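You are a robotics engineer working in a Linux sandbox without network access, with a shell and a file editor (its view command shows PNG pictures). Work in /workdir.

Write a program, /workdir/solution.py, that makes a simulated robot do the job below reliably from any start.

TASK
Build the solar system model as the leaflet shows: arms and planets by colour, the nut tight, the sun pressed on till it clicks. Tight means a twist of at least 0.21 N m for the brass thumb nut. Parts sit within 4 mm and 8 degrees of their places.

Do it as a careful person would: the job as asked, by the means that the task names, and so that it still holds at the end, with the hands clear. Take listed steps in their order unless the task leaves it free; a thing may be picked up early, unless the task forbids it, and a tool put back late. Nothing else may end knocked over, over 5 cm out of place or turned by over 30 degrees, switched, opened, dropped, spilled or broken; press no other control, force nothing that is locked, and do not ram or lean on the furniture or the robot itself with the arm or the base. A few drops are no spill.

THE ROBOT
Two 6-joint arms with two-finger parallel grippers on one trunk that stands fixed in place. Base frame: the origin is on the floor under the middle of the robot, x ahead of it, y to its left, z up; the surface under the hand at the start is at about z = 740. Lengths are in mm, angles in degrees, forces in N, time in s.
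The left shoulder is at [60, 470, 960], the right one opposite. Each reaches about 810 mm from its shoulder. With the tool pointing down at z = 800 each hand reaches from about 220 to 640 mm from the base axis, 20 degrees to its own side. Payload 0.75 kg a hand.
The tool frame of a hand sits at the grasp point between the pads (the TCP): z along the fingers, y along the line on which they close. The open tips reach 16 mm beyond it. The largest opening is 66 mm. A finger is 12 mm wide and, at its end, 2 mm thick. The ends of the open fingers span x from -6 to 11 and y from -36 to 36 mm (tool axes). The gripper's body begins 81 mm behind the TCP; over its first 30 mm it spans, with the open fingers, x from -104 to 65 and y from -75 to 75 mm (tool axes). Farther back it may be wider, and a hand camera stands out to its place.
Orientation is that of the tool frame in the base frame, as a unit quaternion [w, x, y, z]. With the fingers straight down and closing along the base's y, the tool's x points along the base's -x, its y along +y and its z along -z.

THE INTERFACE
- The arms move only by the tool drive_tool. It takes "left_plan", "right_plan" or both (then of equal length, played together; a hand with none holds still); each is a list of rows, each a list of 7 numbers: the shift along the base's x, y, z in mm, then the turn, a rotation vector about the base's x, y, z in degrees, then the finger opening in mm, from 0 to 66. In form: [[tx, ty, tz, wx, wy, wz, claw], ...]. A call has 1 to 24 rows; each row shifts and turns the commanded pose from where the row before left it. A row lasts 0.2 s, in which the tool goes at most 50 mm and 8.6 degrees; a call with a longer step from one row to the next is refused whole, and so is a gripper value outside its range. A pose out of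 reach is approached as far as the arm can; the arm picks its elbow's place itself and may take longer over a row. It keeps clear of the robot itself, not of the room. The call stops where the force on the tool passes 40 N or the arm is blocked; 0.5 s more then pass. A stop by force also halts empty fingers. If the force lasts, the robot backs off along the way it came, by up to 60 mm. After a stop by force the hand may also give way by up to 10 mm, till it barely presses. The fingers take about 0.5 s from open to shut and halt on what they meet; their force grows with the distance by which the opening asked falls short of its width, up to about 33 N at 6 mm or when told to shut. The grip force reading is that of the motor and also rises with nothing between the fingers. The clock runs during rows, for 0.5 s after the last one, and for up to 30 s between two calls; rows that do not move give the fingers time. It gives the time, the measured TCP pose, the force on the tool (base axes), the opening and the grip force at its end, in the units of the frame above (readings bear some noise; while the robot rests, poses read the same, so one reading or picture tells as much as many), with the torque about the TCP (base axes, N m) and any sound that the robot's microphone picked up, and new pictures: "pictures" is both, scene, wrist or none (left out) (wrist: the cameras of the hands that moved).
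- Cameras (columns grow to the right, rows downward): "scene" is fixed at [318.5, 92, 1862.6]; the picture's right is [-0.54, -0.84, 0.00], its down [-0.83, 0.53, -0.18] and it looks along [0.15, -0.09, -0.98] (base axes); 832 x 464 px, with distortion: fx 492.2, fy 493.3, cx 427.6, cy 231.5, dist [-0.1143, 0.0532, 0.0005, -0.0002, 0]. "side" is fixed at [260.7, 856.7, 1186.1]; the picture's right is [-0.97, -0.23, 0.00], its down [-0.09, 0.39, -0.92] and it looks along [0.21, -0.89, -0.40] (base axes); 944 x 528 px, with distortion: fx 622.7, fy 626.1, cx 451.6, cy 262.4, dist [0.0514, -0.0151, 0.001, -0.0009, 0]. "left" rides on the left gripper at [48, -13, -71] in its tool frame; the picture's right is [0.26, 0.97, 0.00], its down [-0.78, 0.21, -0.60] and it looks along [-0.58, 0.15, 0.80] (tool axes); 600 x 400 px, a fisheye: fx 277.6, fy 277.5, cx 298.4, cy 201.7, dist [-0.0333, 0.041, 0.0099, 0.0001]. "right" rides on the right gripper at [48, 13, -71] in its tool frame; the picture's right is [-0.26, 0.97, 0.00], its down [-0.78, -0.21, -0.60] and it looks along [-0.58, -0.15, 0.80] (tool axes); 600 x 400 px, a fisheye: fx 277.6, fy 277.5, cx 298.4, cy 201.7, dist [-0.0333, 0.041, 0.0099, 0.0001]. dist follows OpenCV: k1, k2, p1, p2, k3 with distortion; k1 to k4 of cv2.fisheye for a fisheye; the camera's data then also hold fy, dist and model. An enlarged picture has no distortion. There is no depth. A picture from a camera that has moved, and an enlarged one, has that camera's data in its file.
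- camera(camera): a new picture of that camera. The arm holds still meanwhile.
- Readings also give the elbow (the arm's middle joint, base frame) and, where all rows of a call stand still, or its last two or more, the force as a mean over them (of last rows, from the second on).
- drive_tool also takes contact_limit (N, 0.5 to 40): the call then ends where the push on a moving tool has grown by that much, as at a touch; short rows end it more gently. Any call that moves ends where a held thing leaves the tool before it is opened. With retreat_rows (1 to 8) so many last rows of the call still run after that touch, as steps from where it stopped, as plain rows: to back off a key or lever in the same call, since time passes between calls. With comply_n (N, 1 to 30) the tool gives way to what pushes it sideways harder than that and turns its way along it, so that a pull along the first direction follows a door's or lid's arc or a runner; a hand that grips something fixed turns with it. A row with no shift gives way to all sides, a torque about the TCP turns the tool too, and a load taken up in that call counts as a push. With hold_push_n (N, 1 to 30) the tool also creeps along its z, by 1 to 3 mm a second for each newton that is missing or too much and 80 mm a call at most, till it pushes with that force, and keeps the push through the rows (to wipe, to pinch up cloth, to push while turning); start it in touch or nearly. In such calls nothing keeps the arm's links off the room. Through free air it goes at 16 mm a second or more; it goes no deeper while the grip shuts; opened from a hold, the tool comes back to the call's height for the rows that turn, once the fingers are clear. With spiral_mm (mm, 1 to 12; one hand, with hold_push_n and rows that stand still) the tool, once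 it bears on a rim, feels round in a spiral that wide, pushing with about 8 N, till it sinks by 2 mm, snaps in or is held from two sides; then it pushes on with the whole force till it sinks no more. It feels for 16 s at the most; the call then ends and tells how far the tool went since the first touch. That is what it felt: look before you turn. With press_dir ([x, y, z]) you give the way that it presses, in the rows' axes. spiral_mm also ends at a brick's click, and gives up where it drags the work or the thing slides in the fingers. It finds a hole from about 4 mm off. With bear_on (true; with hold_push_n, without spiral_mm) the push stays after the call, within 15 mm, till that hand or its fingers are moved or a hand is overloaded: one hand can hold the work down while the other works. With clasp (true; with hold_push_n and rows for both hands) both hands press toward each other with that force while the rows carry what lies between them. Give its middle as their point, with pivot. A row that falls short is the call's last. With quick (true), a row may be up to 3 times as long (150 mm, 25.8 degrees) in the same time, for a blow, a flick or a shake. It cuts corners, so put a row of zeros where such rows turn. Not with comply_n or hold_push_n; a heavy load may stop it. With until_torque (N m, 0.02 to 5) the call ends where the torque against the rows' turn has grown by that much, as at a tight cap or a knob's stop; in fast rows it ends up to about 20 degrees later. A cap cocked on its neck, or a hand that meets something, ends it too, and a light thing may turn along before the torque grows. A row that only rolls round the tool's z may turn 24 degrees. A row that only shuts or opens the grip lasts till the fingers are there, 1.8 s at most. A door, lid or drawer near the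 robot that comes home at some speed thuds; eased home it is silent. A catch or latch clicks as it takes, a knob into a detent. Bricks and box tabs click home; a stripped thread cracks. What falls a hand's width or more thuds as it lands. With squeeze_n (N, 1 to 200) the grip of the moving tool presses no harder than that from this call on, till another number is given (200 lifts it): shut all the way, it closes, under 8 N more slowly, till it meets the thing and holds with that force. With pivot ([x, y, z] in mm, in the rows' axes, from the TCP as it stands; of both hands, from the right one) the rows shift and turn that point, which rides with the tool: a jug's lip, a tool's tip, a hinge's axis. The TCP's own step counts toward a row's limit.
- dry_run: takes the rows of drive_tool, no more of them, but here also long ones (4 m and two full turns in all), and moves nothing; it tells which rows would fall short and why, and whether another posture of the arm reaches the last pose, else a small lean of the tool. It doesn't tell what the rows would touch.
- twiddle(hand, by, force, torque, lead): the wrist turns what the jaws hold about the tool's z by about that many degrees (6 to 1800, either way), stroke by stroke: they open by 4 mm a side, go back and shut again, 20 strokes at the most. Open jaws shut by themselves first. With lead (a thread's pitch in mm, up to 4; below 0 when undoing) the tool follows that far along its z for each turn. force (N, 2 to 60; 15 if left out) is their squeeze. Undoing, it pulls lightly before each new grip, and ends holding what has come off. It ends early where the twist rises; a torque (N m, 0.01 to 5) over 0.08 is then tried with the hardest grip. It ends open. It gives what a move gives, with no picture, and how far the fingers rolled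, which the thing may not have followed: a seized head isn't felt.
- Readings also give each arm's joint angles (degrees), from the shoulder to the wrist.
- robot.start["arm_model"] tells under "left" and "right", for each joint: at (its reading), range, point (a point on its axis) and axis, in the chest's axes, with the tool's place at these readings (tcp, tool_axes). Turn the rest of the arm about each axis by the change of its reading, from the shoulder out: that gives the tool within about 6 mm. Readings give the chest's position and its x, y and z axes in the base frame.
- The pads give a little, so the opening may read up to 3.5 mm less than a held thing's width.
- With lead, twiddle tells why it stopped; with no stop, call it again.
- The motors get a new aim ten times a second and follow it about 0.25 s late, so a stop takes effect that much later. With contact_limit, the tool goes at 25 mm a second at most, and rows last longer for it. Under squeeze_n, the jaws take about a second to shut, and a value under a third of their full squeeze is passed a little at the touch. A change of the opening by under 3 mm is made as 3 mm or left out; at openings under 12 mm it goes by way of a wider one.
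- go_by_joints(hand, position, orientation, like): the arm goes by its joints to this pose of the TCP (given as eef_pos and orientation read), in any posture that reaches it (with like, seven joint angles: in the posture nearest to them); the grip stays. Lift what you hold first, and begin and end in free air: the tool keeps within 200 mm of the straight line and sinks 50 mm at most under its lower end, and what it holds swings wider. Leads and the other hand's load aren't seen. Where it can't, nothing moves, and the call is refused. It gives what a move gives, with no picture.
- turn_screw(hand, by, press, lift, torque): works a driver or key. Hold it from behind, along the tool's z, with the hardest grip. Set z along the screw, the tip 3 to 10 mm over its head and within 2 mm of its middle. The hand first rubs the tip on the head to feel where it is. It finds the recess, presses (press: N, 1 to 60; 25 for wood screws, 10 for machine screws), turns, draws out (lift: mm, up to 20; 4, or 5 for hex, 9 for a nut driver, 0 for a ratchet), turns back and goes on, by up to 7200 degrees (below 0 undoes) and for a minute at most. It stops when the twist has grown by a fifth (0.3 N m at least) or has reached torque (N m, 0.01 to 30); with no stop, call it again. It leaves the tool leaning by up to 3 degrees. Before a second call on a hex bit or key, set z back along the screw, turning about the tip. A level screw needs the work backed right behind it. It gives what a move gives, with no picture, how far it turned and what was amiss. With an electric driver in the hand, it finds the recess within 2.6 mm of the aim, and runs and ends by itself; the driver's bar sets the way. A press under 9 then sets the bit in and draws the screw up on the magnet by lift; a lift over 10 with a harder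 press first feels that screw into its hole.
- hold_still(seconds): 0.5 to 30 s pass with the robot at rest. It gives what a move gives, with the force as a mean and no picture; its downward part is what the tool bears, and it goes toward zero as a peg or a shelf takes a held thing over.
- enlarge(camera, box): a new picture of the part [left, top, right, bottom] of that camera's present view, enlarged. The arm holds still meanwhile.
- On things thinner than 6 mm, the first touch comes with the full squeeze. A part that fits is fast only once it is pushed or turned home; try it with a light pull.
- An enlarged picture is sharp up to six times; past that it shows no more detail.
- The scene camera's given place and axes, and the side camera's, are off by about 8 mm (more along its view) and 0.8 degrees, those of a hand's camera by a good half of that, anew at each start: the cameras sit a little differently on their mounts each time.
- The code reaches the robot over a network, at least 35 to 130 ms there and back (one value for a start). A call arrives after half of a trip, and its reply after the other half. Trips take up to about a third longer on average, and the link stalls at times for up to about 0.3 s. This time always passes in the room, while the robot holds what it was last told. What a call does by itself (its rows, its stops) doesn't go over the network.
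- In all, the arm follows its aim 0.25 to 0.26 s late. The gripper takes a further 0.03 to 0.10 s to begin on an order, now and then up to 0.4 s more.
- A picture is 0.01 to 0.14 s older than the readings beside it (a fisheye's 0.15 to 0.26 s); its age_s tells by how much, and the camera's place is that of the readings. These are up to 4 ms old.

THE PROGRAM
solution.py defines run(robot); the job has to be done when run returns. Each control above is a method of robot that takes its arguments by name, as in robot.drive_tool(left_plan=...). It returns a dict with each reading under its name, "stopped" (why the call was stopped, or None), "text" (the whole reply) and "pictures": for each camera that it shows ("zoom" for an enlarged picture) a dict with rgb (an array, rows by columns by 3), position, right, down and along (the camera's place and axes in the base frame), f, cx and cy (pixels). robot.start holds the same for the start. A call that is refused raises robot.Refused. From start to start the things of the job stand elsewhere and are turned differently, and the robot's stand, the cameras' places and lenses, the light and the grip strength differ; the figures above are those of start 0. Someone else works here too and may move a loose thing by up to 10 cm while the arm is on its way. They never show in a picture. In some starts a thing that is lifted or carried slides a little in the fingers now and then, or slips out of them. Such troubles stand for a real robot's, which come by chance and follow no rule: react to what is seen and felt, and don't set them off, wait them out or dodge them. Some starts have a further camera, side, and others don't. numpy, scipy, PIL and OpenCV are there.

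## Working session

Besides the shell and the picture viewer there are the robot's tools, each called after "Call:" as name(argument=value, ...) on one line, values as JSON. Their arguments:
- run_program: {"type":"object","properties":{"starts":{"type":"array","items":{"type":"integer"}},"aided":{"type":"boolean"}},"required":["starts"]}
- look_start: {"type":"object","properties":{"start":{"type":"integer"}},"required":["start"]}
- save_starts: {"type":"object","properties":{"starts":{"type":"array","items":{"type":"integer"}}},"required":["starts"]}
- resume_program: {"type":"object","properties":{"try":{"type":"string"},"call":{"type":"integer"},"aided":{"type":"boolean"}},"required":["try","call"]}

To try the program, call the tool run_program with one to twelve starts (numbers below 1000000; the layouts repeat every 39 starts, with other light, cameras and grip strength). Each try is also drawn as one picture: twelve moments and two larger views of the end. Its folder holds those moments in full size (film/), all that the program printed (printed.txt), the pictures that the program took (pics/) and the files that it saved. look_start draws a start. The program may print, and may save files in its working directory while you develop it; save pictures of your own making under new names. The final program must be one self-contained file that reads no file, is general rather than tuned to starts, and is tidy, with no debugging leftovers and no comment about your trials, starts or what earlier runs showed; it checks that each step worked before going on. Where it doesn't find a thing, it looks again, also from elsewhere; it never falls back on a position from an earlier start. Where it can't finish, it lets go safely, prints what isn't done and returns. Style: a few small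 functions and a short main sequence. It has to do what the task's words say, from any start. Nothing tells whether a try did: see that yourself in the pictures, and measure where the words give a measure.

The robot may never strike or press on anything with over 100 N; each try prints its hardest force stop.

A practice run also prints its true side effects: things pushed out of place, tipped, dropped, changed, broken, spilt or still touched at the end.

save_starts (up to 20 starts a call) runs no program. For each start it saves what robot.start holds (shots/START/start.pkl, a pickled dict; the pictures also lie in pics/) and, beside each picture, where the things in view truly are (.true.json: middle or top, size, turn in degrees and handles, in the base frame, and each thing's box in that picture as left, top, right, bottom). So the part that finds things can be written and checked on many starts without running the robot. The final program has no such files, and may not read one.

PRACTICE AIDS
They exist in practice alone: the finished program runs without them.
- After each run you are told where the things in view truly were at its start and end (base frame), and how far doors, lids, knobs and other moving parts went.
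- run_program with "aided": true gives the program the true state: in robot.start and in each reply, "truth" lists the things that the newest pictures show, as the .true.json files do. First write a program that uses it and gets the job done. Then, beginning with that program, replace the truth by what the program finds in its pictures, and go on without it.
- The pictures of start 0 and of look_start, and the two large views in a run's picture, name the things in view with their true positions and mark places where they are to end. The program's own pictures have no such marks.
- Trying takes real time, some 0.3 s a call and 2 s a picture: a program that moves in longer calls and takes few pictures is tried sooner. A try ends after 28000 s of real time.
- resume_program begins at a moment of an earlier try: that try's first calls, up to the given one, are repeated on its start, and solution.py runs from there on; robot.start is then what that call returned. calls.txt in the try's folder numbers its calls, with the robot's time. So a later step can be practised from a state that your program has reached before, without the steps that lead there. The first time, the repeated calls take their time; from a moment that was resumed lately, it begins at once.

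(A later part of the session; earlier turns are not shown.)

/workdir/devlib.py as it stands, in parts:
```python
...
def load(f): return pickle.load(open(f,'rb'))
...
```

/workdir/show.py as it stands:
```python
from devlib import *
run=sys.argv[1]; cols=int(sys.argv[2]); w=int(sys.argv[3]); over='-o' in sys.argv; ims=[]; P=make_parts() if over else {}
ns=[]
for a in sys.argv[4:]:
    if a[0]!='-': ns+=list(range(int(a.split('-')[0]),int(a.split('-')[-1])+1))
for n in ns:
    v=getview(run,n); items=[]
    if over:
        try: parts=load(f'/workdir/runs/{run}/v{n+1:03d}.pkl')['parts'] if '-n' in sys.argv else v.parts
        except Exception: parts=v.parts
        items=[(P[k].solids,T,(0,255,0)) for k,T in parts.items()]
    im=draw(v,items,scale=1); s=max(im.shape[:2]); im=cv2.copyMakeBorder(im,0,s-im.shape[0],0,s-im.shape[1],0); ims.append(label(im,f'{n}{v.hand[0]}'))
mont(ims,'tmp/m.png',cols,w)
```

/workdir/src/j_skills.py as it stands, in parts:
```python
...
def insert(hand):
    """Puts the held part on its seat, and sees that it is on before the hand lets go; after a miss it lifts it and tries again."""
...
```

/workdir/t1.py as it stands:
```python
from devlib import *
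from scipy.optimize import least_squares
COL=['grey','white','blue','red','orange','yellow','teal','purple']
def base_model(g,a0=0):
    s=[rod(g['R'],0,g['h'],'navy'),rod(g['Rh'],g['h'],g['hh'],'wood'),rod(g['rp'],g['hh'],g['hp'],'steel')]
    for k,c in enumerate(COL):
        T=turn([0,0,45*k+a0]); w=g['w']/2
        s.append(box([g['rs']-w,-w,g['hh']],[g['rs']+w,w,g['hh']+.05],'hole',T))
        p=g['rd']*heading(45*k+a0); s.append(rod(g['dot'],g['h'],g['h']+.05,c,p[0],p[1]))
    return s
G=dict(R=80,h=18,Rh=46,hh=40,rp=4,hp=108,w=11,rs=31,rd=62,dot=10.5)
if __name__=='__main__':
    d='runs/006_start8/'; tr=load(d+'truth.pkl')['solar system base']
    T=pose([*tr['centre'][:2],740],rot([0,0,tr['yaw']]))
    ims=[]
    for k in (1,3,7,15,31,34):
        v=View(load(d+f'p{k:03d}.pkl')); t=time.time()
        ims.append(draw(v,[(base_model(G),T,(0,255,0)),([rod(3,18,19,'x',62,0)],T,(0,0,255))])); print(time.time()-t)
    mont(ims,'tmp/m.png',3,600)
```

```bash
cd /workdir && cat lv; ./lv 041_start85 3380 3900 'calibrate' | cut -c1-210 | head -120
```

```text
#!/bin/bash
# lv run t0 t1 [exclude]
awk -v a=$2 -v b=$3 '{t=$3; gsub(/[t\]]/,"",t); if(t+0>=a && t+0<=b) print}' /workdir/runs/$1/log.txt | grep -Ev "${4:-XXXX}" | sed -E 's/^\[[0-9]+ c[0-9]+ t([0-9]+)\]/\1/; s/np.float64//g; s/ +/ /g; s/\[ /[/g; s/-0\. /0 /g; s/([0-9])\. /\1 /g; s/; the commanded.*//; s/\(\(/(/g; s/\), \(/,/g' | cut -c1-${W:-150}
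3392 pic 373 right
3392 last look 0.45 [0 0.1 -0.2 0.1 0 0 ]
3395 close in [-0.9 -0.2 -0.8 -0.1 0.3 0.3]
3396 gap 56.60 58 [-0.9 -0.2 -0.7 0 0.4 0.4]
3400 STATE ring_picked
3400 ONWARD -0.98 (right c1.0 p[0 0 2.] w58 z[-0.2 -0.3 -0.9] lean21 o66.0)
3422 pic 374 right
3422 pic 375 left
3422 arm saturn arm [(0.24,0.4,9.8),0.01,0.05,-10.8),0.02,0.06,-9.3),0.02,0.08,-1.6),0.03,0.09,1.5),0.17,0.31,9.2),0.24,0.4,9.8),0.16,0.3,9.5))]
3422 support 0.40 [-0.1 1.5 -0.7 -0.2 0 -0.1]
3422 measure 0.56 [-0.1 0.7 -0.3 0.3 0.3 0 ] [-1.5 -4.5 28.5] 1
3429 hover 0.73 [-0.2 -0.1 3.6]
3431 entry [-0.8 0.2 -6.5]
3433 pushed [1.6 1.3 -1.8]
3433 pic 376 right
3433 pic 377 left
3433 arm saturn arm [(0.13,0.51,8.4),0.0,0.04,-14.5),0.01,0.04,-8.4),0.01,0.06,-2.4),0.01,0.06,0.2),0.13,0.51,8.4),0.13,0.51,8.4),0.1,0.36,8.9))]
3433 support 0.51 [-0.1 1.2 -1.4 -0.4 0.8 0 ]
3433 measure 0.62 [0 -0.9 0 -2.6 1.4 0 ] [-0.2 0.6 -0.7] 2
3439 pic 378 left
3439 pic 379 right
3439 arm saturn arm [(0.23,0.57,7.6),0.01,0.04,-14.1),0.01,0.05,-9.9),0.02,0.07,-2.3),0.13,0.33,6.2),0.22,0.57,7.6),0.23,0.58,7.6),0.03,0.11,11.6))]
3439 support 0.58 [0.5 0.5 -0.9 0 0.1 0.2]
3439 CHECK ring 0.57 [-0.4 0.5 -0.7 -0.3 -0.1 0 ]
3439 STATE ring
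3451 pic 380 scene
3451 arm mercury arm [(0.0,0.53,0.0),0.0,0.2,-4.9),0.0,0.53,0.1),0.0,0.18,5.3))]
3451 arm venus arm [(0.3,0.41,1.1),0.23,0.36,-0.6),0.3,0.41,1.1),0.3,0.42,2.1))]
3451 arm earth arm [(0.47,0.52,6.5))]
3451 arm mars arm [(0.44,0.53,-0.5))]
3451 arm jupiter arm [(0.6,0.68,-2.1))]
3451 arm saturn arm [(0.54,0.64,6.9))]
3451 arm uranus arm [(0.77,0.84,-2.7))]
3451 arm neptune arm [(0.56,0.62,-1.7))]
3451 look over {'mars': (0.82), 'earth': (0.84), 'venus': (0.86), 'mercury': (0.72), 'neptune': 0.0, 'uranus': (0.86), 'saturn': (0.77), 'jupiter': (0
3458 pic 381 right
3462 pic 382 right
3462 stem neptune 3.84 0.42 146.43
3462 locate neptune 2 0.33 [195.3 -24.4 821 ] 145 0.13
3469 pic 383 right
3469 stem neptune 3.07 1.38 15.01
3469 locate neptune 3 0.35 [195.7 -23.5 821.2] 22 1.04
3474 pic 384 right
3474 stem neptune 3.91 0.31 14.89
3474 locate neptune 4 0.31 [195.3 -22.6 821.1] 20 0.92
3474 arm neptune arm [(0.37,0.53,-2.9),0.27,0.39,-2.9),0.37,0.52,-2.9),0.37,0.53,-2.9),0.37,0.53,-2.9),0.28,0.41,-2.8),0.29,0.41,-2.9),0.03,0.07,8.1))
3474 support 0.53 [-0.1 0.3 -0.6 -0.2 0 0.1]
3474 PLAN neptune 611 1.10 (right c0.6 p[0 0 0.] w31.0 z[0 -0.1 -1 ] lean15 o49.0) (right c0.5 p[0 0 0.] w31.0 z[0 -0.1 -1 ] lean5 o41.0)
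3491 pic 385 right
3491 last look 0.66 [-0.1 -0.2 0 3.5 3.1 1.3]
3496 close in [-1 -1.8 -1.4 -0.9 -0.1 -0.1]
3500 gap 29.20 31.00 [0.5 0.2 -0.4 -0.4 0.9 0.3]
3504 STATE neptune_picked
3504 ONWARD -1.50 (right c0.5 p[0 0 0.] w31.0 z[0 -0.1 -1 ] lean5 o41.0)
3522 pic 386 right
3522 pic 387 left
3522 arm neptune arm [(0.13,0.27,-1.3),0.01,0.05,-12.3),0.03,0.09,-11.3),0.11,0.22,-2.5),0.13,0.27,-1.3),0.11,0.24,-1.2),0.09,0.19,1.0),0.03,0.08,13.8
3522 support 0.27 [-0.6 0 -0.3 -0.1 -0.1 0 ]
3522 stem neptune 2.99 1.92 16.60
3522 measure 0.44 [-1.3 0.6 -0.8 -18 -5.2 1.1] [0.5 -8.3 27.2] 1
3528 pic 388 left
3528 arm neptune arm [(0.1,0.25,-1.1),0.01,0.06,-11.4),0.02,0.07,-11.3),0.1,0.25,-1.1),0.1,0.25,-0.8),0.08,0.23,-1.0),0.09,0.24,-0.3),0.02,0.07,11.4))
3528 support 0.25 [2.3 -0.3 -0.7 -0.1 -0.1 0.1]
3528 TROUBLE the neptune arm is not where it was
3544 pic 389 left
3544 locate base 0.67 [0 -0.3 0 0 0 0 ]
3544 ONWARD -1.50 (right c0.5 p[0 0 0.] w31.0 z[0 -0.1 -1 ] lean5 o41.0)
3566 pic 390 right
3566 pic 391 left
3566 arm neptune arm [(0.18,0.35,-1.8),0.03,0.09,-12.0),0.06,0.12,-5.9),0.18,0.36,-1.8),0.18,0.35,-1.8),0.16,0.33,-1.8),0.03,0.09,8.5),0.03,0.09,15.6)
3566 support 0.35 [-0.2 0.4 -0.4 -0.1 0 0.2]
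3566 stem neptune 4.59 4.59 7.65
3566 measure 0.39 [-1 0.3 -1.2 -10.3 -1.8 0.4] [-0.5 -6.2 27.1] 1
3577 pic 392 left
3577 arm neptune arm [(0.24,0.46,-1.7),0.03,0.09,-12.4),0.04,0.1,-6.1),0.24,0.46,-1.7),0.24,0.45,-1.7),0.1,0.2,0.6),0.04,0.1,7.6),0.02,0.06,13.1))]
3577 support 0.46 [0 0.4 -0.9 -0.1 0.1 0.2]
3577 stem neptune 5.92 4.24 2.90
3577 measure 0.37 [-0.9 0.2 -2.5 -1.2 18.9 -26.2] [-11.2 0.9 28.5] 3
3577 TROUBLE the neptune has shifted in the fingers
3589 pic 393 left
3589 locate base 0.70 [0 0.2 0 0 0 0 ]
3589 ONWARD -1.43 (right c0.6 p[0 0 0.] w31.0 z[-0.2 0.1 -1 ] lean13 o41.0)
3617 pic 394 right
3617 pic 395 left
3617 arm neptune arm [(0.58,0.67,-1.3))]
3617 support 0.67 [-0.1 0.9 -1.1 0.1 0 0.4]
3617 stem neptune 13.16 8.62 1.88
3617 measure 0.49 [-0.3 0.4 0.9 -1.3 -0.2 0 ] [1.6 -1.1 34.8] 2
3625 hover 1.15 [-1 0.4 1.9]
3626 entry [-1.8 0.2 1.4]
3627 pushed [-1.9 0.1 15.2]
3630 pic 396 right
3630 pic 397 left
3630 arm neptune arm [(0.55,0.65,-1.3))]
3630 support 0.65 [-0.1 0.7 -1.1 0.1 -0.1 0.3]
3630 stem neptune 12.23 7.69 1.52
3630 measure 0.47 [0.1 -0.1 0.1 -0.2 -0.3 0 ] [-1.8 0.9 19.6] 2
3637 hover 1.57 [0.1 -0.9 -0.7]
3639 entry [-0.2 -3.2 -3.6]
3639 pushed [-0.2 -3.3 10.2]
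3642 pic 398 right
3642 pic 399 left
3642 arm neptune arm [(0.28,0.39,4.2),0.01,0.04,-10.7),0.02,0.07,-9.2),0.21,0.32,1.0),0.28,0.39,4.2),0.58,0.68,7.1),0.56,0.68,7.1),0.22,0.35,13.7))]
3642 support 0.68 [0 0.8 -0.9 0.1 -0.1 0.3]
3642 stem neptune 11.68 5.69 0.91
3642 measure 0.44 [0.2 0.3 0.4 0 0 0 ] [0.4 7.2 21.2] 2
3645 hover 0.76 [0 -0.7 2.5]
3647 entry [0 0.5 -4.8]
3647 pushed [-0.1 0.3 8.7]
3650 pic 400 right
3650 pic 401 left
3650 arm neptune arm [(0.57,0.69,10.1))]
3650 support 0.69 [0 0.5 -0.8 0.2 -0.2 0.2]
3650 stem neptune 12.63 8.57 0.25
3650 measure 0.46 [-0.2 -0.2 -0.4 -0.7 -0.2 0 ] [0 1.9 18.5] 2
3657 hover 0.63 [-0.5 -0.1 1.8]
3659 entry [-1 -0.5 -1.4]
3660 pushed [-1.3 0 11.7]
3661 pic 402 right
3661 pic 403 left
```

```bash
cd /workdir && ./lv 041_start85 3661 4500 'pic|  arm|arm neptune arm' | cut -c1-170 | head -60; grep -n "neptune" runs/041_start85/log.txt | grep -v " arm" | head -30 | cut -c1-180
```

```text
3661 support 0.75 [0.2 0.5 -0.9 0.2 -0.2 0.2]
3661 stem neptune 11.18 9.16 0.50
3661 measure 0.43 [0.3 0 0 0.4 -0.1 0 ] [-0.6 -0.7 13.1] 2
3667 hover 0.57 [0.4 0 1.8]
3669 entry [0.8 -1.3 0.8]
3670 pushed [0.7 -1.4 14.6]
3671 support 0.74 [0 0.5 -0.8 0.2 -0.2 0.2]
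3671 stem neptune 11.05 7.94 2.70
3671 measure 0.45 [-0.1 -0.2 0.3 0.6 0.1 0 ] [-1.4 -3.9 14.8] 2
3677 hover 0.59 [0 -0.5 1.2]
3678 entry [-0.2 -0.3 -2.6]
3679 pushed [0 -0.4 10.9]
3682 support 0.67 [-0.1 0.2 -0.8 0.1 -0.2 0.1]
3682 stem neptune 12.57 8.23 0.86
3682 measure 0.50 [-0.5 -0.1 -0.2 -0.5 0 0 ] [-2.1 3 20.5] 2
3686 hover 0.72 [-0.6 0.3 2.6]
3688 entry [-0.3 0.2 -2.9]
3689 pushed [-0.3 0.1 10.9]
3690 support 0.72 [0 0.5 -0.6 0.2 -0.2 0.2]
3690 stem neptune 9.75 7.23 0.66
3690 measure 0.44 [0.5 0.3 0.2 0 -0.2 0 ] [-1.9 -3 14.2] 2
3697 hover 0.77 [-0.2 -0.2 3 ]
3699 entry [-0.1 0.6 -4.3]
3700 pushed [-0.1 0.5 9.5]
3703 TROUBLE the neptune does not go on to its seat
3712 locate base 0.16 [-0.2 0.5 0 0 0 10.4]
3722 locate base 0.68 [0.2 0.5 0 0 0 0 ]
3746 stem neptune 8.24 7.86 0.38
3746 locate neptune 2 0.71 [540.8 -176.7 771.1] 0 1.77
3746 PLAN neptune 609 1.10 (right c0.7 p[0 0 0.] w31.0 z[-0.1 0 -1 ] lean7 o49.0) (right c0.5 p[0 0 0.] w31.0 z[-0.1 0 -1 ] lean6 o41.0)
3762 last look 0.92 [-0.1 -0.1 -0.1 0 0 0 ]
3766 close in [3.6 -0.8 1.6 0.1 -0.2 -0.6]
3770 gap 29.20 31.00 [0.1 0.5 0.2 -0.9 -0.3 -0.2]
3773 ONWARD -1.53 (right c0.5 p[0 0 0.] w31.0 z[-0.1 0 -1 ] lean6 o41.0)
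3801 support 0.59 [0.5 -0.5 0.1 0.1 -0.2 -0.2]
3801 stem neptune 8.66 8.27 0.61
3801 measure 0.56 [0 -0.4 -0.2 0.4 1.5 0 ] [-2.2 1.8 25.3] 1
3810 support 0.42 [0.4 -0.8 -0.1 0 -0.1 -0.3]
3810 stem neptune 0.27 0.27 0.70
3810 measure 0.37 [-0.1 -0.7 -1.1 0.6 1.2 0 ] [-2.3 1.9 24.9] 2
3810 TROUBLE the left hand has no free way
3818 TROUBLE the left hand has no free way
3825 TROUBLE the left hand has no free way
3831 TROUBLE the left hand has no free way
3836 TROUBLE the left hand has no free way
3842 TROUBLE the left hand has no free way
3847 TROUBLE the left hand has no free way
3881 END cpu 689.99 rss 267
58:[317 c86 t196] picked out neptune 0.66 0.66 [ 491.1 -236.4  769.7] 1
130:[588 c156 t381] stem neptune 12.47 11.99 0.47
131:[588 c156 t381] locate neptune 2 0.55 [ 490.6 -236.7  770.2] 0 0.76
402:[2270 c626 t1370] STATE neptune_arm_picked
425:[2407 c669 t1439] STATE neptune_arm
999:[5509 c1472 t2960] stem neptune 9.19 8.24 0.46
1000:[5509 c1472 t2960] locate neptune 2 0.58 [ 490.6 -236.6  770.4] 0 0.30
1001:[5527 c1472 t2960] PLAN neptune 617 0.94 (right c0.5 p[0. 0. 0.] w31.0 z[ 0.1  0.1 -1. ] lean5 o49.0) (right c0.5 p[0. 0. 0.] w31.0 z[ 0.1  0.1 -1. ] lean6 o41.0)
1006:[5558 c1484 t2991] STATE neptune_picked
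1012:[5608 c1491 t3012] stem neptune 10.43 5.05 0.90
1017:[5630 c1494 t3023] stem neptune 7.09 7.09 1.53
1025:[5656 c1501 t3032] stem neptune -1.99 0.08 101.16
1030:[5675 c1504 t3043] stem neptune 1.64 1.00 1.81
1035:[5687 c1506 t3048] stem neptune 11.15 4.58 1.62
1044:[5708 c1511 t3055] stem neptune 8.16 3.54 2.13
1050:[5729 c1517 t3062] stem neptune 8.05 1.47 1.34
1051:[5729 c1517 t3062] CHECK neptune 0.40 [ 0.5  0.4 -0.1 -0.5 -1.2 -0. ]
1052:[5729 c1517 t3062] STATE neptune
1224:[6558 c1698 t3451] look over {'mars': np.float64(0.82), 'earth': np.float64(0.84), 'venus': np.float64(0.86), 'mercury': np.float64(0.72), 'neptune': 0.0, 'uranus': np.float64
1227:[6574 c1702 t3462] stem neptune 3.84 0.42 146.43
1228:[6574 c1702 t3462] locate neptune 2 0.33 [195.3 -24.4 821. ] 145 0.13
1230:[6583 c1704 t3469] stem neptune 3.07 1.38 15.01
1231:[6583 c1704 t3469] locate neptune 3 0.35 [195.7 -23.5 821.2] 22 1.04
1233:[6592 c1706 t3474] stem neptune 3.91 0.31 14.89
1234:[6592 c1706 t3474] locate neptune 4 0.31 [195.3 -22.6 821.1] 20 0.92
1237:[6615 c1706 t3474] PLAN neptune 611 1.10 (right c0.6 p[0. 0. 0.] w31.0 z[ 0.  -0.1 -1. ] lean15 o49.0) (right c0.5 p[0. 0. 0.] w31.0 z[ 0.  -0.1 -1. ] lean5 o41.0)
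1242:[6654 c1721 t3504] STATE neptune_picked
1248:[6694 c1728 t3522] stem neptune 2.99 1.92 16.60
1261:[6777 c1746 t3566] stem neptune 4.59 4.59 7.65
1266:[6798 c1749 t3577] stem neptune 5.92 4.24 2.90
```

```bash
cd /workdir && ./py show.py 041_start85 4 380 380 381 382 383 384 385 394 395 396 397 400 401 -n; ls runs/041_start85 | head -30
```

```text
calls.txt
film
film.png
log.txt
pics
printed.txt
solution.py
state_clamp_disc.pkl
state_clamp_disc_picked.pkl
state_earth.pkl
state_earth_arm.pkl
state_earth_arm_picked.pkl
state_earth_picked.pkl
state_jupiter.pkl
state_jupiter_arm.pkl
state_jupiter_arm_picked.pkl
state_jupiter_picked.pkl
state_located.pkl
state_mars.pkl
state_mars_arm.pkl
state_mars_arm_picked.pkl
state_mars_picked.pkl
state_mercury.pkl
state_mercury_arm.pkl
state_mercury_arm_picked.pkl
state_mercury_picked.pkl
state_neptune.pkl
state_neptune_arm.pkl
state_neptune_arm_picked.pkl
state_neptune_picked.pkl
```

View /workdir/tmp/m.png

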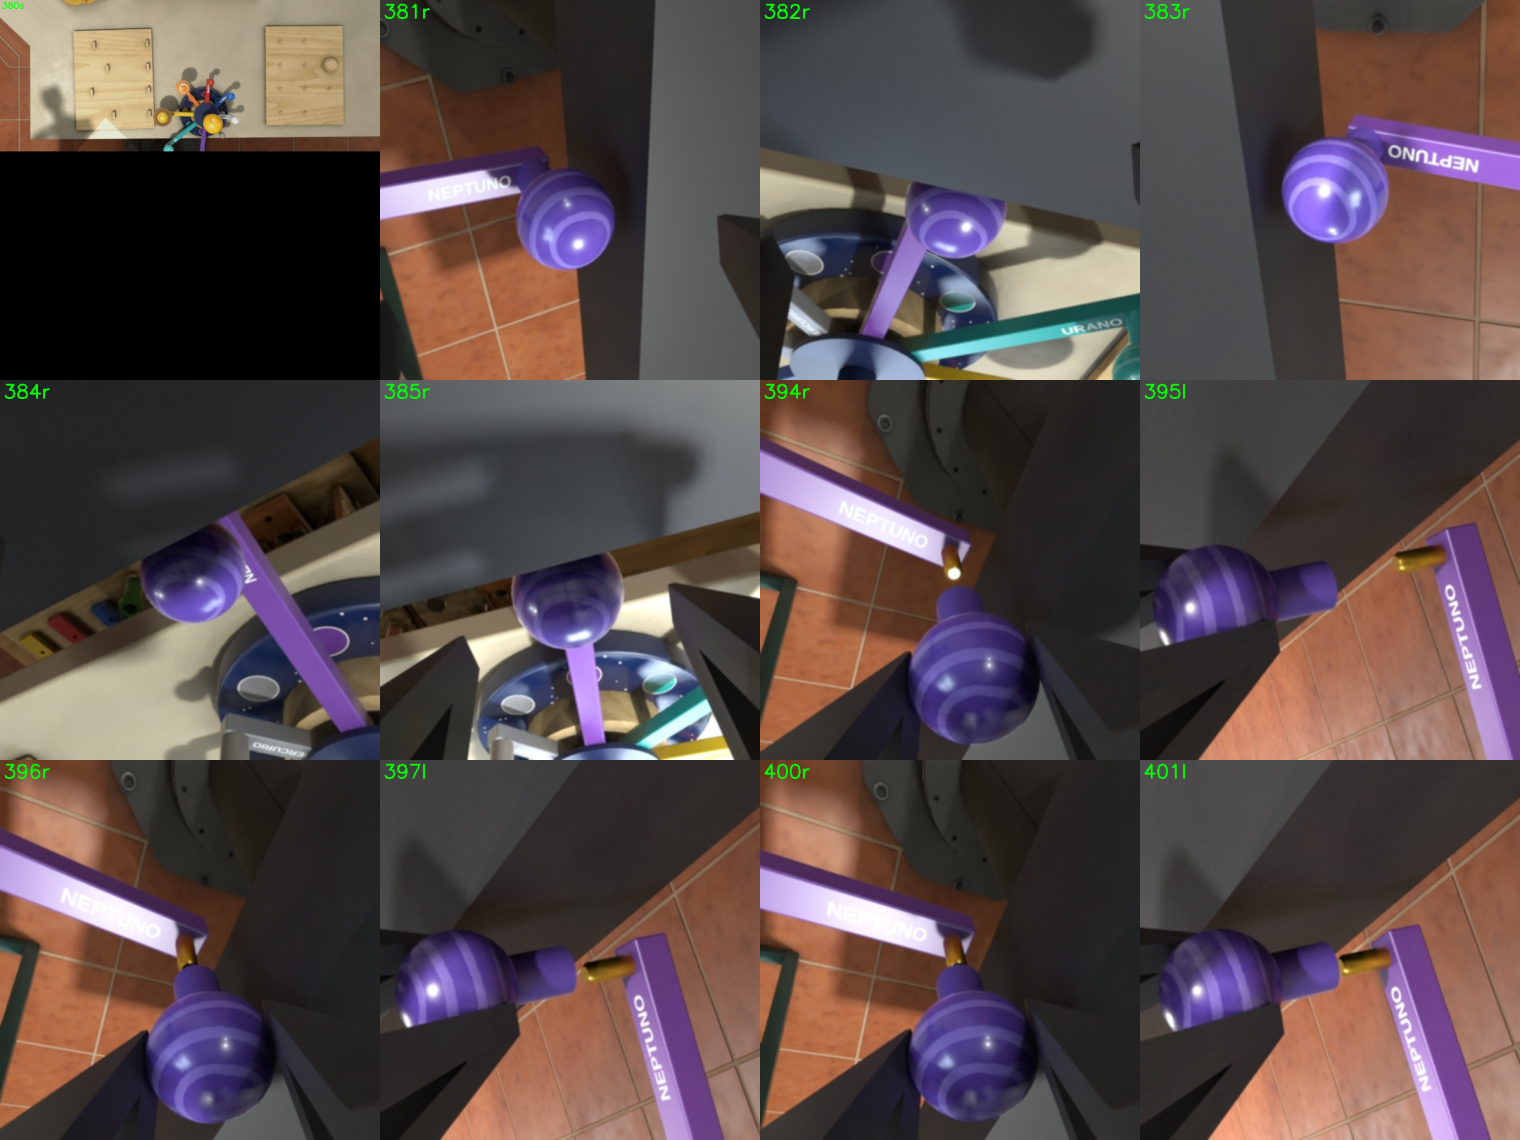

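```bash
cd /workdir && cat tmp/t1.py | head -40; cat dev.py | head -90; grep -h " site " runs/04[01]_*/log.txt | cut -c1-150
```

```text
from devlib import *
np.set_printoptions(legacy='1.25')
def bench_at(run,tag,n):
    b=offline(run,tag); v=getview(run,n)
    for nm,p in b.parts.items():
        if nm in v.parts:
            c=v.carriers.get(nm); c=b.parts.get(c) 
            p.carrier=None; p.local=v.parts[nm]
    for nm,p in b.parts.items():
        c=b.parts.get(v.carriers.get(nm))
        if c: p.carrier=c; p.local=inv(v.parts[c.name])@v.parts[nm]
    return b
if __name__=='__main__':
  for run,nm,ns in (('040_start39','neptune',(272,273)),('040_start39','neptune',(277,278)),('040_start41','saturn',(325,326)),('040_start41','saturn',(327,328)),('040_start46','neptune',(281,282)),('040_start46','neptune',(283,284))):
    b=bench_at(run,'sun',ns[-1]); t=time.time(); print(run,ns)
    try: sight_support(b,b.parts[nm],[getview(run,n) for n in ns])
    except Trouble as e: print(e)
    print('t',round(time.time()-t,1))
  for run,n in (('040_start40',367),('040_start51',322),('040_start9',408)):
    b=bench_at(run,'sun',n); v=getview(run,n); t=time.time(); print(run)
    import devlib; devlib.overview=lambda b:[v]
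    T0=b.base.T
    look_over(b,[b.parts[x] for x in ORDER]); print('t',time.time()-t, gap_between(T0,b.base.T))
    print([round(bearing((inv(b.parts[x+' arm'].seat)@b.parts[x+' arm'].local)[:3,0]),1) for x in PLANETS])


# ---------------------------------------------------------------- dev
import sys, pickle, time, os, traceback
np.set_printoptions(precision=1,suppress=True,linewidth=200)
LOG=None; BENCH=None; T0=time.time(); NV=[0]; LIMIT=[40]
def fmt(x):
    if isinstance(x,(float,np.floating)): return '%.2f'%x
    return str(x)
CAP=[1e9]
def note(*a):
    global LOG
    if a[0]=='STATE' and time.time()-T0>CAP[0]: raise Hopeless('dev time')
    LOG=LOG or open('log.txt','w',buffering=1)
    if a[0]=='TROUBLE':
        LIMIT[0]-=1
        if not isinstance(a[1],Trouble): a=(*a,traceback.format_exc()[-700:])
        if LIMIT[0]<0: LOG.write(f'{a}\n'); raise Hopeless('dev limit')
    LOG.write('[%d c%d t%.0f] '%(time.time()-T0,getattr(BENCH,'calls',0),BENCH.readings['time'] if BENCH else 0)+' '.join(map(fmt,a))+'\n')
def brief(x): return f"({x.hand.name} c{x.cost:.1f} p{x.grasp.point.round()} w{x.grasp.width} z{x.grasp.G[:3,2].round(1)} lean{-1 if x.T is None else int(angle((x.T @ x.grasp.G)[:3, 2], -Z))} o{x.opening})"
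_call=Bench.call
def call(self,control,**k):
    self.calls=getattr(self,'calls',0)+1
    r=_call(self,control,**k); t=r.get('text','')
    odd=[l for l in t.split('\n') if l and not l.startswith(('time','left','right','chest','stops so far'))]
    if control not in('enlarge','camera') and (r.get('stopped') or odd): note('REPLY',control,r.get('stopped'),' | '.join(odd)[:330])
    return r
Bench.call=call
_swing=Hand.swing
def swing(self,stations,mm=40.,rest=0,**k):
    q0,s0=self.joints(),self.slack.copy(); r=_swing(self,stations,mm,rest,**k)
    if len(stations):
        with open('swings.pkl','ab') as f: pickle.dump((self.name,q0,s0,np.array(stations),self.joints(),mm,rest,self.bench.calls,r['time']),f)
    return r
Hand.swing=swing
_picture=Hand.picture
def keep(v,name='scene'):
    v.n=NV[0]; NV[0]+=1
    d=dict(v.__dict__); d['rgb']=np.clip(v.rgb+.5,0,255).astype(np.uint8); d.pop('cells'); d['hiders']=[s.__dict__ for s in v.hiders]
    d['parts']={n:p.T for n,p in BENCH.parts.items() if p.local is not None}; d['hand']=name; d['tools']={h.name:h.T for h in BENCH.hands}
    d['rgb']=cv2.imencode('.jpg',d['rgb'][...,::-1],[1,95])[1]; d['carriers']={n:p.carrier.name for n,p in BENCH.parts.items() if p.carrier}
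    pickle.dump(d,open(f'v{v.n:03d}.pkl','wb')); note('pic',v.n,d['hand']); return v
def picture(self,*a): return keep(_picture(self,*a),self.name)
Hand.picture=picture
def save(b,tag):
    name=lambda c:None if c is None else c.name
    tag=tag.replace(' ','_')
    pickle.dump(dict(time=b.readings['time'],q=[h.joints() for h in b.hands],slack=[h.slack for h in b.hands],edge=b.edge,boards=[x.local for x in b.boards],space=b.space,site=b.site,hands={h.name:(h.flaws,h.cast,h.opening,name(h.held)) for h in b.hands},
        parts={n:(name(p.carrier),p.local,tuple(p.grasp) if getattr(p,'grasp',None) else None) for n,p in b.parts.items()}),open(f'state_{tag}.pkl','wb')); note('STATE',tag)
def restore(b,f):
    d=pickle.load(open(f,'rb')); b.edge=d['edge']; b.space=d.get('space'); b.site=d.get('site'); al={**b.parts,**{h.name:h for h in b.hands},None:None}
    for x,l in zip(b.boards,d.get('boards',[])): x.local=l
    for h in b.hands: fl,h.cast,h.opening,held=d['hands'][h.name]; h.set_flaws(fl); h.held=al[held]
    for n,(c,l,g) in d['parts'].items(): p=b.parts[n]; p.carrier,p.local,p.grasp=al[c],l,Grasp(*g) if g else None
def resume(b):
    import glob
    for f in sorted(glob.glob('../*/state_*.pkl'))[::-1]:
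        d=pickle.load(open(f,'rb'))
        if abs(d.get('time',-9)-b.readings['time'])<3 and np.abs(np.array(d['q'])-[h.joints() for h in b.hands]).max()<3:
            restore(b,f); note('RESUMED',f)
            for h,s in zip(b.hands,d['slack']): h.slack=s
            return True
_init=Bench.__init__
def init(self,robot):
    global BENCH
    _init(self,robot); BENCH=self
Bench.__init__=init
_run=run
def run(robot):
    global build
    if 'experiment' in globals(): build=experiment
    try: _run(robot)
    except Exception: note(traceback.format_exc()); print("EXC")
    import resource; note('END cpu',time.process_time(),'rss',resource.getrusage(0).ru_maxrss//1000)
[710 c226 t562] site [416.7  75.  740. ] 95.76 54.07 [351. -50. 740.] 7.61
[724 c228 t578] site [408.4   9.5 740. ] -168.66 19.96 [380. -50. 740.] 4.10
[739 c234 t586] site [483.5 -25.4 740. ] -81.73 25.69 [393. -50. 740.] 5.01
[726 c219 t574] site [ 487.7 -116.8  740. ] -156.34 12.77 [ 424. -100.  740.] 7.21
[858 c285 t661] site [390.3  -1.1 740. ] -172.32 9.90 [362. -30. 740.] 4.61
[706 c215 t552] site [497.5 -12.7 740. ] -139.49 40.19 [368. -50. 740.] 4.74
[740 c224 t567] site [ 552. -108.  740.] -61.31 35.40 [374. -40. 740.] 4.27
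[1037 c330 t792] site [550.   38.8 740. ] 51.78 110.23 [370. -30. 740.] 6.16
[1003 c353 t783] site [ 546.5 -118.3  740. ] 11.67 30.59 [373. -80. 740.] 5.64
[943 c313 t733] site [463.9  -1.  740. ] 158.51 33.01 [310. -60. 740.] 3.64
[788 c225 t534] site [572.1 -32.7 740. ] 13.63 73.98 [379. -90. 740.] 6.40
[864 c250 t586] site [533.9   8.4 740. ] 150.77 81.84 [375. -60. 740.] 8.26
[802 c213 t552] site [470.4 -70.9 740. ] -178.35 13.81 [372. -60. 740.] 4.96
[1129 c313 t765] site [358.1  20.9 740. ] 57.39 4.86 [320. -30. 740.] 2.25
[790 c207 t523] site [560.4  37.5 740. ] 20.76 116.27 [379. -20. 740.] 5.55
[992 c292 t684] site [467.3 -49.  740. ] 96.88 16.53 [369. -70. 740.] 5.64
[860 c218 t561] site [485.9   7.3 740. ] -31.64 37.50 [359. -30. 740.] 3.60
[1192 c355 t786] site [434.6  60.7 740. ] 95.68 52.66 [368. -50. 740.] 8.28
[999 c280 t651] site [ 472.8 -101.4  740. ] -157.73 10.19 [409. -80. 740.] 4.70
[1114 c313 t747] site [404.5   7.2 740. ] -172.45 14.76 [375. -20. 740.] 5.80
[785 c211 t521] site [499.7  -9.8 740. ] -139.01 42.71 [370. -50. 740.] 4.79
```

```bash
cd /workdir && cat devlib.py | head -60; cat > tmp/t2.py <<'EOF'
import sys; sys.path.insert(0,'tmp')
from t1 import *
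import pickle
def swings(run):
    out=[]
    with open(f'runs/{run}/swings.pkl','rb') as f:
        while True:
            try: out.append(pickle.load(f))
            except EOFError: return out
if __name__=='__main__':
    for s in swings('041_start85'):
        if 3795<s[-1]<3890: print(s[0],s[1].round(),s[4].round(),len(s[3]),s[-1])
EOF
./py tmp/t2.py
```

```text
import glob,pickle,sys,time
for _f in sorted(glob.glob('/workdir/src/[a-y]_*.py')): exec(compile(open(_f).read(),_f,'exec'))
from mont import mont
np.set_printoptions(precision=2,suppress=True,linewidth=200)
def draw(view,items,img=None,scale=1):
    img=np.clip(view.rgb[...,::-1],0,255).astype(np.uint8).copy() if img is None else img
    if scale!=1: img=cv2.resize(img,None,fx=scale,fy=scale,interpolation=cv2.INTER_CUBIC)
    for solids,T,col in items:
        P,uv,n,a,b=outline(view,solids,T,spacing=5/scale)[:5]
        for p in (uv+.5)*scale-.5: cv2.circle(img,(int(round(p[0])),int(round(p[1]))),0 if scale<2 else 1,col,-1)
    return img
def load(f): return pickle.load(open(f,'rb'))
def tpose(st,h):
    q=st[h+'_orientation']; return pose(st[h+'_eef_pos'],Rotation.from_quat([*q[1:],q[0]]).as_matrix())
def getview(run,n):
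    d=load(f'/workdir/runs/{run}/v{n:03d}.pkl'); v=View.__new__(View); v.__dict__=d
    v.rgb=cv2.imdecode(d['rgb'],1)[...,::-1].astype(np.float32); v.cells=belief_columns(v.rgb,v.cast)
    hs=[]
    for s in d['hiders']:
        o=(Hull if s['kind']=='hull' else Solid).__new__(Hull if s['kind']=='hull' else Solid); o.__dict__=s; hs.append(o)
    v.hiders=hs; return v
def label(im,t): cv2.putText(im,str(t),(5,28),0,1,(0,255,0),2); return im
def note(*a): print(*a)
def save(*a): pass
def keep(*a): pass
def brief(x): return f"({x.hand.name} c{x.cost:.1f} p{x.grasp.point.round()} w{x.grasp.width} z{x.grasp.G[:3,2].round(1)} lean{-1 if x.T is None else int(angle((x.T @ x.grasp.G)[:3, 2], -Z))} o{x.opening})"
def offline(run,tag):
    class R: pass
    r=R(); d=load(f'/workdir/runs/{run}/state_{tag}.pkl'); r.start={'time':0,**{h+k:v for h in SIDE for k,v in (('_eef_pos',Z),('_orientation',[1,0,0,0]))}}; b=Bench(r)
    b.edge=d['edge']; b.space=d.get('space'); b.site=d.get('site'); al={**b.parts,**{h.name:h for h in b.hands},None:None}
    for x,l in zip(b.boards,d.get('boards',[])): x.local=l
    for h,q in zip(b.hands,d['q']):
        fl,h.cast,h.opening,held=d['hands'][h.name]; h.set_flaws(fl); h.held=al[held]; T=forward(h.name,q)
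        r.start.update({h.name+'_joint angles':np.insert(q,2,0),h.name+'_eef_pos':T[:3,3],h.name+'_orientation':np.roll(Rotation.from_matrix(T[:3,:3]).as_quat(),1),h.name+'_finger_gap':h.opening})
    for n,(c,l,g) in d['parts'].items(): p=b.parts[n]; p.carrier,p.local,p.grasp=al[c],l,Grasp(*g) if g else None
    return b
left [ -2. -34. 118.   2.  97.  15.] [  48.   29.   90.   44.   66. -120.] 3 3800.8
left [  48.   29.   90.   44.   66. -120.] [108.  39.  73. -37.  98.  37.] 4 3810.3
left [108.  40.  73. -37.  98.  37.] [110.  40.  69. -37. 102.  36.] 1 3815.6
left [110.  40.  69. -37. 102.  36.] [111.  42.  64. -37. 106.  35.] 1 3816.5
right [  74.   29.   90.   -4.   65. -100.] [  75.   26.   87.   -4.   71. -100.] 2 3818.1
left [111.  42.  63. -37. 106.  35.] [113.  44.  58. -37. 110.  34.] 1 3821.6
left [113.  44.  58. -37. 110.  34.] [113.  45.  55. -38. 112.  33.] 1 3822.5
left [113.  45.  55. -38. 112.  33.] [113.  45.  55. -38. 112.  33.] 1 3823.5
right [  74.   25.   87.   -4.   72. -100.] [  74.   23.   83.   -4.   78. -100.] 2 3825.1
left [113.  45.  55. -38. 112.  33.] [113.  45.  55. -38. 112.  33.] 1 3828.1
left [113.  45.  55. -38. 112.  33.] [113.  45.  55. -38. 112.  33.] 2 3829.0
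right [  74.   23.   83.   -4.   78. -100.] [  74.   22.   77.   -4.   86. -101.] 2 3830.6
left [113.  45.  55. -38. 112.  32.] [113.  45.  55. -38. 112.  32.] 1 3833.6
left [113.  45.  55. -38. 112.  32.] [113.  45.  55. -38. 112.  32.] 2 3834.5
right [  74.   22.   76.   -4.   86. -101.] [  74.   22.   70.   -4.   93. -102.] 2 3836.1
left [113.  45.  55. -38. 112.  32.] [113.  45.  55. -38. 112.  32.] 1 3839.2
left [113.  45.  55. -38. 112.  32.] [113.  45.  55. -38. 112.  32.] 2 3840.2
right [  74.   22.   70.   -4.   93. -102.] [  74.   22.   61.   -4.  101. -102.] 2 3841.8
left [113.  45.  55. -38. 112.  32.] [113.  45.  55. -38. 112.  32.] 1 3844.9
left [113.  45.  55. -38. 112.  32.] [113.  45.  55. -38. 112.  32.] 2 3845.8
right [  74.   22.   61.   -4.  101. -102.] [  74.   25.   50.   -4.  110. -103.] 2 3847.4
left [113.  45.  55. -38. 112.  32.] [113.  45.  55. -38. 112.  32.] 1 3850.5
left [113.  45.  55. -38. 112.  32.] [113.  45.  55. -38. 112.  32.] 2 3851.4
right [  74.   25.   49.   -4.  110. -103.] [  74.   31.   31.   -5.  122. -105.] 2 3853.1
left [113.  45.  55. -38. 112.  32.] [ -3. -37. 122.   2.  94.  16.] 4 3861.3
right [  74.   31.   32.   -5.  122. -105.] [28. 42. 61.  5. 72. 87.] 3 3869.8
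right [28. 42. 61.  5. 72. 87.] [29. 48. 67.  5. 59. 87.] 4 3871.4
right [29. 48. 67.  5. 59. 87.] [28. 50. 66.  5. 57. 86.] 1 3873.0
right [28. 50. 66.  5. 57. 86.] [28. 48. 67.  5. 59. 86.] 1 3875.7
right [28. 48. 67.  5. 59. 86.] [28. 41. 65.  5. 67. 86.] 3 3877.1
right [28. 41. 65.  5. 67. 86.] [ -8. -34. 117.   4.  97.  11.] 3 3881.2
```

```bash
cd /workdir && W=190 ./lv 041_start80 1180 1730 'pic|  arm|support' | head -90
```

```text
1195 REPLY drive_tool None the right tool went since the first touch: [-0.1, -1.3, -0.4]
1197 pushed [-0.8 -0.6 15.1]
1198 measure 0.07 [0.2 -0.3 1.1 -1.4 -0.5 -0.1] [-6.9 -6.4 15.6] 1
1200 hover 10.20 [-7.1 -6.4 -7 ]
1204 measure 0.07 [-0.2 0.1 -0.2 0 0.5 0 ] [-7.3 -5.4 21.8] 1
1209 hover 0.83 [0.8 0 2.6]
1211 entry [2 0.9 0.6]
1214 pushed [2.1 1 15.6]
1215 measure 0.08 [0 0.2 0.2 0.2 0.2 0.1] [0.2 -0.3 16.1] 1
1215 hover 0.54 [0.2 -0.3 1.1]
1218 entry [0.5 0 0.7]
1235 REPLY drive_tool None the right tool went since the first touch: [-0.3, -1.9, -0.1]
1237 pushed [-0.1 -2.1 15.5]
1238 measure 0.09 [0.1 -0.1 0.1 -0.6 -0.3 -0.3] [-1.5 -2.8 15.8] 1
1240 hover 0.66 [-0.4 -0.2 0.8]
1242 entry [-0.1 0.3 0.5]
1245 pushed [-1.2 -0.3 15.7]
1246 measure 0.07 [0.5 -0.2 0.1 -0.7 -0.2 0.2] [-2.7 -1.5 15.9] 1
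1249 hover 0.62 [-0.3 0 0.8]
1251 entry [0.4 1.7 0 ]
1253 pushed [-0.8 1.2 15 ]
1254 TROUBLE the venus arm does not go on to its seat
1265 locate base 0.64 [-0.1 0.5 0 0 0 0.1]
1265 ONWARD -0.41 (right c1.6 p[10 0 5.] w12 z[0 0 -1.] lean2 o22)
1284 measure 0.09 [-0.6 -0.4 0 -3.5 1.1 -0.2] [-1 -1.8 29.1] 1
1288 hover 0.21 [0 0.1 2.4]
1290 entry [0.4 0.1 0.5]
1292 pushed [0.2 0.2 15.6]
1293 measure 0.08 [0.1 -0.2 0 -0.2 0.5 0.1] [-0.4 -0.1 15.9] 1
1293 hover 0.62 [-0.4 -0.1 0.9]
1296 entry [-0.2 1.1 0.3]
1298 pushed [-0.9 0.9 15.3]
1300 measure 0.09 [-0.2 -0.7 0.5 -3.1 -0.1 -0.1] [-3.3 -1.9 15.8] 1
1308 hover 1.00 [-0.5 0 1.5]
1309 entry [1 3.3 0.4]
1326 REPLY drive_tool stopped in row 3 (right hand): it sank and bears again, or is held from two sides
1328 pushed [7.5 -9.4 1.4]
1328 measure 0.01 [0.2 1.4 -1 -1.9 -2.7 1.9] [8.2 -8.7 0.4] 1
1332 measure 0.01 [0.7 0.4 3.2 3.5 -2.4 -1 ] [10 -6.7 23.8] 1
1336 hover 0.46 [-0.2 -0.4 2.2]
1338 entry [0.6 1.8 -3.3]
1340 pushed [2.3 -1.8 3.8]
1340 measure 0.04 [-36.5 -31.8 32.5 32.5 -82.4 -118.6] [-25.1 -44.3 47.1] 1
1343 REPLY drive_tool stopped in row 6 (right hand): the force on the tool passed its limit at 54 N (the readings are from after the stop)
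1343 measure 0.13 [-0.5 21.3 -36 10.1 4.8 8.3] [-25.5 -20.5 7.8] 1
1343 TROUBLE the venus arm has shifted in the fingers
1353 locate base 0.63 [0 0.6 0 0 0 -0.2]
1353 ONWARD 7.94 (left c5.1 p[31 0 5.] w10.0 z[-0.7 0.8 0 ] lean-1 o22.0)
1384 handover look [18.5 -14.9 23.4 38.2 40.8 8.9]
1384 TROUBLE the venus arm has shifted in the fingers
1392 locate base 0.60 [0 -0.2 0 0 0 0 ]
1419 locate venus arm 2 0.43 [529.5 -178.6 752.4] 19 55.69
1419 PLAN venus arm 463 3.13 (right c1.5 p[8 0 5.] w12 z[0 0 -1.] lean21 o30) (right c2.1 p[8 0 5.] w12 z[0 0 -1.] lean2 o22)
1433 last look 0.25 [-0.8 0.7 -1.1 0.4 0 0.1]
1433 TROUBLE the venus arm is no longer where it was
1440 locate base 0.65 [-0.6 0 0 0 0 0.1]
1448 locate venus arm 2 0.20 [540.5 -183.3 754.7] 19 12.19
1454 locate venus arm 3 0.24 [540.2 -182.8 755.1] 19 0.66
1460 locate venus arm 4 0.21 [540.3 -182.8 754.9] 19 0.27
1460 PLAN venus arm 478 2.79 (right c1.4 p[11 0 5.] w12 z[0 0 -1.] lean21 o30) (right c2.0 p[11 0 5.] w12 z[0 0 -1.] lean2 o22)
1477 last look 0.42 [-0.4 -0.2 0.5 0.2 0.1 0.1]
1481 close in [-0.7 -2.1 -2 -0.3 0.3 0.1]
1486 gap 10.80 12 [-0.9 1.4 -0.4 -1.5 -1.1 -0.1]
1489 ONWARD -0.72 (right c1.3 p[11 0 5.] w12 z[0 0 -1.] lean2 o22)
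1504 measure 0.10 [0.4 0.1 1.4 2.3 0.2 -0.4] [-0.1 0.5 30.4] 1
1510 hover 0.74 [-0.2 0.6 1.4]
1512 entry [2.7 2.1 0.6]
1513 measure 0.08 [0.1 -0.4 0 -2.1 0.7 0.2] [0.6 -0.9 16 ] 1
1517 hover 0.61 [0 0.1 1 ]
1518 entry [1.2 2 0.2]
1521 pushed [1.1 2.1 15.2]
1522 measure 0.08 [0 -1.1 0.3 -4.6 0.1 -0.2] [-1.2 -2.1 15.1] 1
1525 hover 0.76 [0.7 -0.1 1.1]
1527 entry [1.7 2.6 0.4]
1544 REPLY drive_tool None the right tool went since the first touch: [-0.3, -1.3, -0.6]
1546 pushed [0.8 0.9 15.1]
1547 measure 0.11 [-0.1 0 0.8 -0.8 -0.4 -0.4] [-3.4 -3.5 16 ] 1
1555 hover 1.83 [-0.1 -1.6 1.7]
1557 entry [0.6 -0.3 1 ]
1559 pushed [-0.7 -1.5 16.1]
1562 measure 0.11 [-0.1 -0.2 0.1 -2.7 1.1 0.4] [-5.4 -5.6 14.7] 1
1564 hover 8.07 [-5.4 -5.5 -4.3]
1566 measure 0.09 [-0.2 -0.1 -0.1 0 0.1 0.1] [-5.6 -6.7 18.1] 1
1574 hover 0.71 [0.2 -0.2 1 ]
1575 entry [2.3 1.5 1 ]
1592 REPLY drive_tool None the right tool went since the first touch: [-0.1, -2.0, 0.0]
1594 pushed [2 -0.7 15.9]
1596 measure 0.10 [0 0.1 0.2 0.5 0.6 0.3] [-2.8 -3 16.1] 1
1600 hover 0.79 [-0.4 -0.3 1 ]
1602 entry [0.9 1.5 0.5]
```

```bash
cd /workdir && W=170 ./lv 041_start80 1090 1200 '  arm' | head -50; W=170 ./lv 041_start80 1600 1800 'pic|  arm|support' | head -50
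```

```text
1092 pic 138 left
1092 last look 0.51 [0 -0.1 0.1 -0.1 -0.1 -0.1]
1094 close in [3.4 -1.1 2 0.2 -0.5 0.1]
1099 gap 8.90 10 [0.9 -0.8 1 2.3 0.3 -0.4]
1103 STATE venus_arm_picked
1103 ONWARD 5.22 (right c2.0 p[10 0 5.] w12 z[0.1 0 -1 ] lean3 o22)
1121 pic 139 right
1121 pic 140 left
1121 handover look [-8 10.8 -0.6 2.7 -3.9 -0.2]
1125 close in [-0.9 0.4 1.2 -0.1 -0.3 0 ]
1128 gap 11.00 12 [-0.9 0.9 -0.9 0.3 0.4 0.4]
1132 ONWARD -0.75 (right c1.2 p[10 0 5.] w12 z[0.1 0 -1 ] lean3 o22)
1150 pic 141 right
1150 pic 142 left
1150 support 0.57 [0.3 -0.2 -0.3 -0.1 -0.1 -0.1]
1150 measure 0.10 [0.2 -0.5 1.7 1 0.5 -0.2] [-0.4 0.6 29.8] 1
1156 hover 0.76 [0.2 0.7 2.3]
1157 entry [1.2 1.7 0.9]
1160 pushed [1.1 1.7 16 ]
1161 pic 143 right
1161 pic 144 left
1161 support 0.58 [-0.3 0 -0.1 -0.1 -0.1 0 ]
1161 measure 0.10 [0 0.2 0.1 -0.8 -0.1 -0.3] [1.4 1.6 16 ] 1
1163 hover 0.66 [0.1 -0.4 0.9]
1165 entry [0.7 1.2 -0.1]
1167 pushed [-0.4 0.2 15.2]
1169 pic 145 right
1169 pic 146 left
1169 support 0.55 [0.2 0.1 -0.1 -0.1 -0.1 0 ]
1169 measure 0.08 [-0.1 -0.6 0.3 -2.7 1 0.2] [-2.9 -4 15.3] 1
1176 hover 1.58 [-1.3 -0.8 1.4]
1178 entry [-0.2 1.1 0.5]
1195 REPLY drive_tool None the right tool went since the first touch: [-0.1, -1.3, -0.4]
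1197 pushed [-0.8 -0.6 15.1]
1198 pic 147 right
1198 pic 148 left
1198 support 0.52 [0.1 -0.3 -0.4 -0.2 -0.1 0 ]
1198 measure 0.07 [0.2 -0.3 1.1 -1.4 -0.5 -0.1] [-6.9 -6.4 15.6] 1
1200 hover 10.20 [-7.1 -6.4 -7 ]
1600 hover 0.79 [-0.4 -0.3 1 ]
1602 entry [0.9 1.5 0.5]
1604 pushed [-0.5 0.8 15.6]
1605 measure 0.09 [-0.1 -0.4 0.4 -3.2 0.4 0.1] [-2.7 -1.8 15.9] 1
1612 hover 0.89 [0.1 0.7 1.1]
1614 entry [1.2 2 0.5]
1616 pushed [0.1 1.4 15.6]
1618 TROUBLE the venus arm does not go on to its seat
1627 locate base 0.63 [0.4 1.3 0 0 0 0.2]
1627 ONWARD 0.69 (right c2.7 p[11 0 5.] w12 z[-0.2 0 -1 ] lean12 o22)
1644 measure 0.08 [-0.4 0 0.2 -2.1 0.2 -0.1] [-0.6 0.4 30.6] 1
1648 hover 0.58 [-0.1 0.1 2 ]
1649 entry [2.7 1.9 1.4]
1652 measure 0.08 [-0.2 -0.3 0.2 0.3 1.3 0.2] [1.6 1.8 17.7] 1
1655 hover 0.42 [0.1 -0.3 2.3]
1657 entry [0.7 0.9 1.8]
1659 pushed [0.7 1 16.8]
1662 measure 0.09 [0 0.1 -0.4 -0.6 0 -0.4] [-2.5 -1.1 16.4] 1
1665 hover 0.56 [-0.3 0.4 1.5]
1666 entry [0.8 2.1 0.7]
1683 REPLY drive_tool None the right tool went since the first touch: [0.2, -0.2, -1.3]
1686 pushed [1 1.7 14.2]
1687 measure 0.02 [0.7 -0.2 0.6 -3.3 -3.6 0.4] [3.8 -3.7 14.5] 1
1689 hover 5.27 [2.2 -4.6 -1.4]
1690 measure 0.02 [-0.2 -0.6 -0.8 -2.1 0.8 0.2] [0.8 -6.8 18.9] 1
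1692 hover 0.64 [-0.4 0 1.5]
1694 entry [0.3 1.5 0 ]
1696 pushed [0.5 1.7 15 ]
1698 measure 0.03 [-0.5 -1.1 0.6 -2.4 0.4 -0.1] [-1.8 -1.7 15.6] 1
1701 hover 0.79 [0.4 -0.2 2 ]
1703 entry [1.2 3.7 -1.2]
1712 REPLY drive_tool stopped in row 3 (right hand): it sank and bears again, or is held from two sides
1713 pushed [1.9 -8.4 3.4]
1713 measure 0.22 [4.7 -6.9 -13 -34.5 13.9 -4.7] [2.3 -23.7 -6.3] 1
1718 measure 0.13 [-0.3 -0.6 -1 -0.9 0.5 -0.3] [4.1 -26.4 20.8] 1
1718 TROUBLE the venus arm has shifted in the fingers
1728 locate base 0.72 [0.6 0.6 0 0 0 -0.1]
1760 locate venus arm 2 0.32 [525.2 -186 739.9] 89 63.62
1766 locate venus arm 3 0.18 [522.8 -186.5 745.3] 89 5.97
1774 locate venus arm 4 0.15 [523.1 -186.5 745 ] 90 0.39
1792 locate venus arm 2 0.60 [693.6 315 755.3] 90 1.34
1792 PLAN venus arm 971 8.28 (left c2.9 p[28 0 5.] w10.0 z[-0.6 -0.8 0 ] lean36 o28.0) (right c1.8 p[7 0 5.] w12 z[0 0 -1.] lean0 o22)
```

```bash
cd /workdir && ./py show.py 041_start80 4 380 138-148 -o; grep -n "venus arm" runs/041_start80/log.txt | head -12 | cut -c1-170
```

```text
70:[297 c82 t188] picked out venus arm 0.09 0.23 [528.7 333.5 757.2] 89
188:[864 c245 t566] locate venus arm 2 0.24 [527.5 334.5 755. ] 90 2.67
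190:[879 c248 t576] locate venus arm 3 0.16 [527.6 334.5 754.6] 90 0.47
192:[894 c251 t585] locate venus arm 4 0.16 [527.6 334.5 754.6] 89 0.10
194:[916 c261 t597] picked out venus arm 0.03 0.23 [528.7 333.4 757.4] 88
197:[932 c265 t610] locate venus arm 2 0.22 [527.5 334.4 754.8] 89 3.00
199:[947 c268 t618] locate venus arm 3 0.19 [527.5 334.5 754.8] 90 0.14
201:[965 c271 t627] locate venus arm 4 0.18 [517.6 343.  754.9] 89 13.07
316:[1755 c476 t1057] locate venus arm 2 0.24 [527.6 334.8 755.8] 91 12.91
318:[1766 c478 t1063] locate venus arm 3 0.23 [527.4 334.6 755. ] 89 0.87
320:[1778 c481 t1072] locate venus arm 4 0.22 [527.4 334.3 755. ] 89 0.37
321:[1782 c481 t1072] PLAN venus arm 954 7.88 (left c2.6 p[  0.   0. -10.] w10 z[ 0.  -1.   0.3] lean16 o28) (right c2.0 p[5. 0. 5.] w12 z[-0.  0. -1.] lean1 o22)
```

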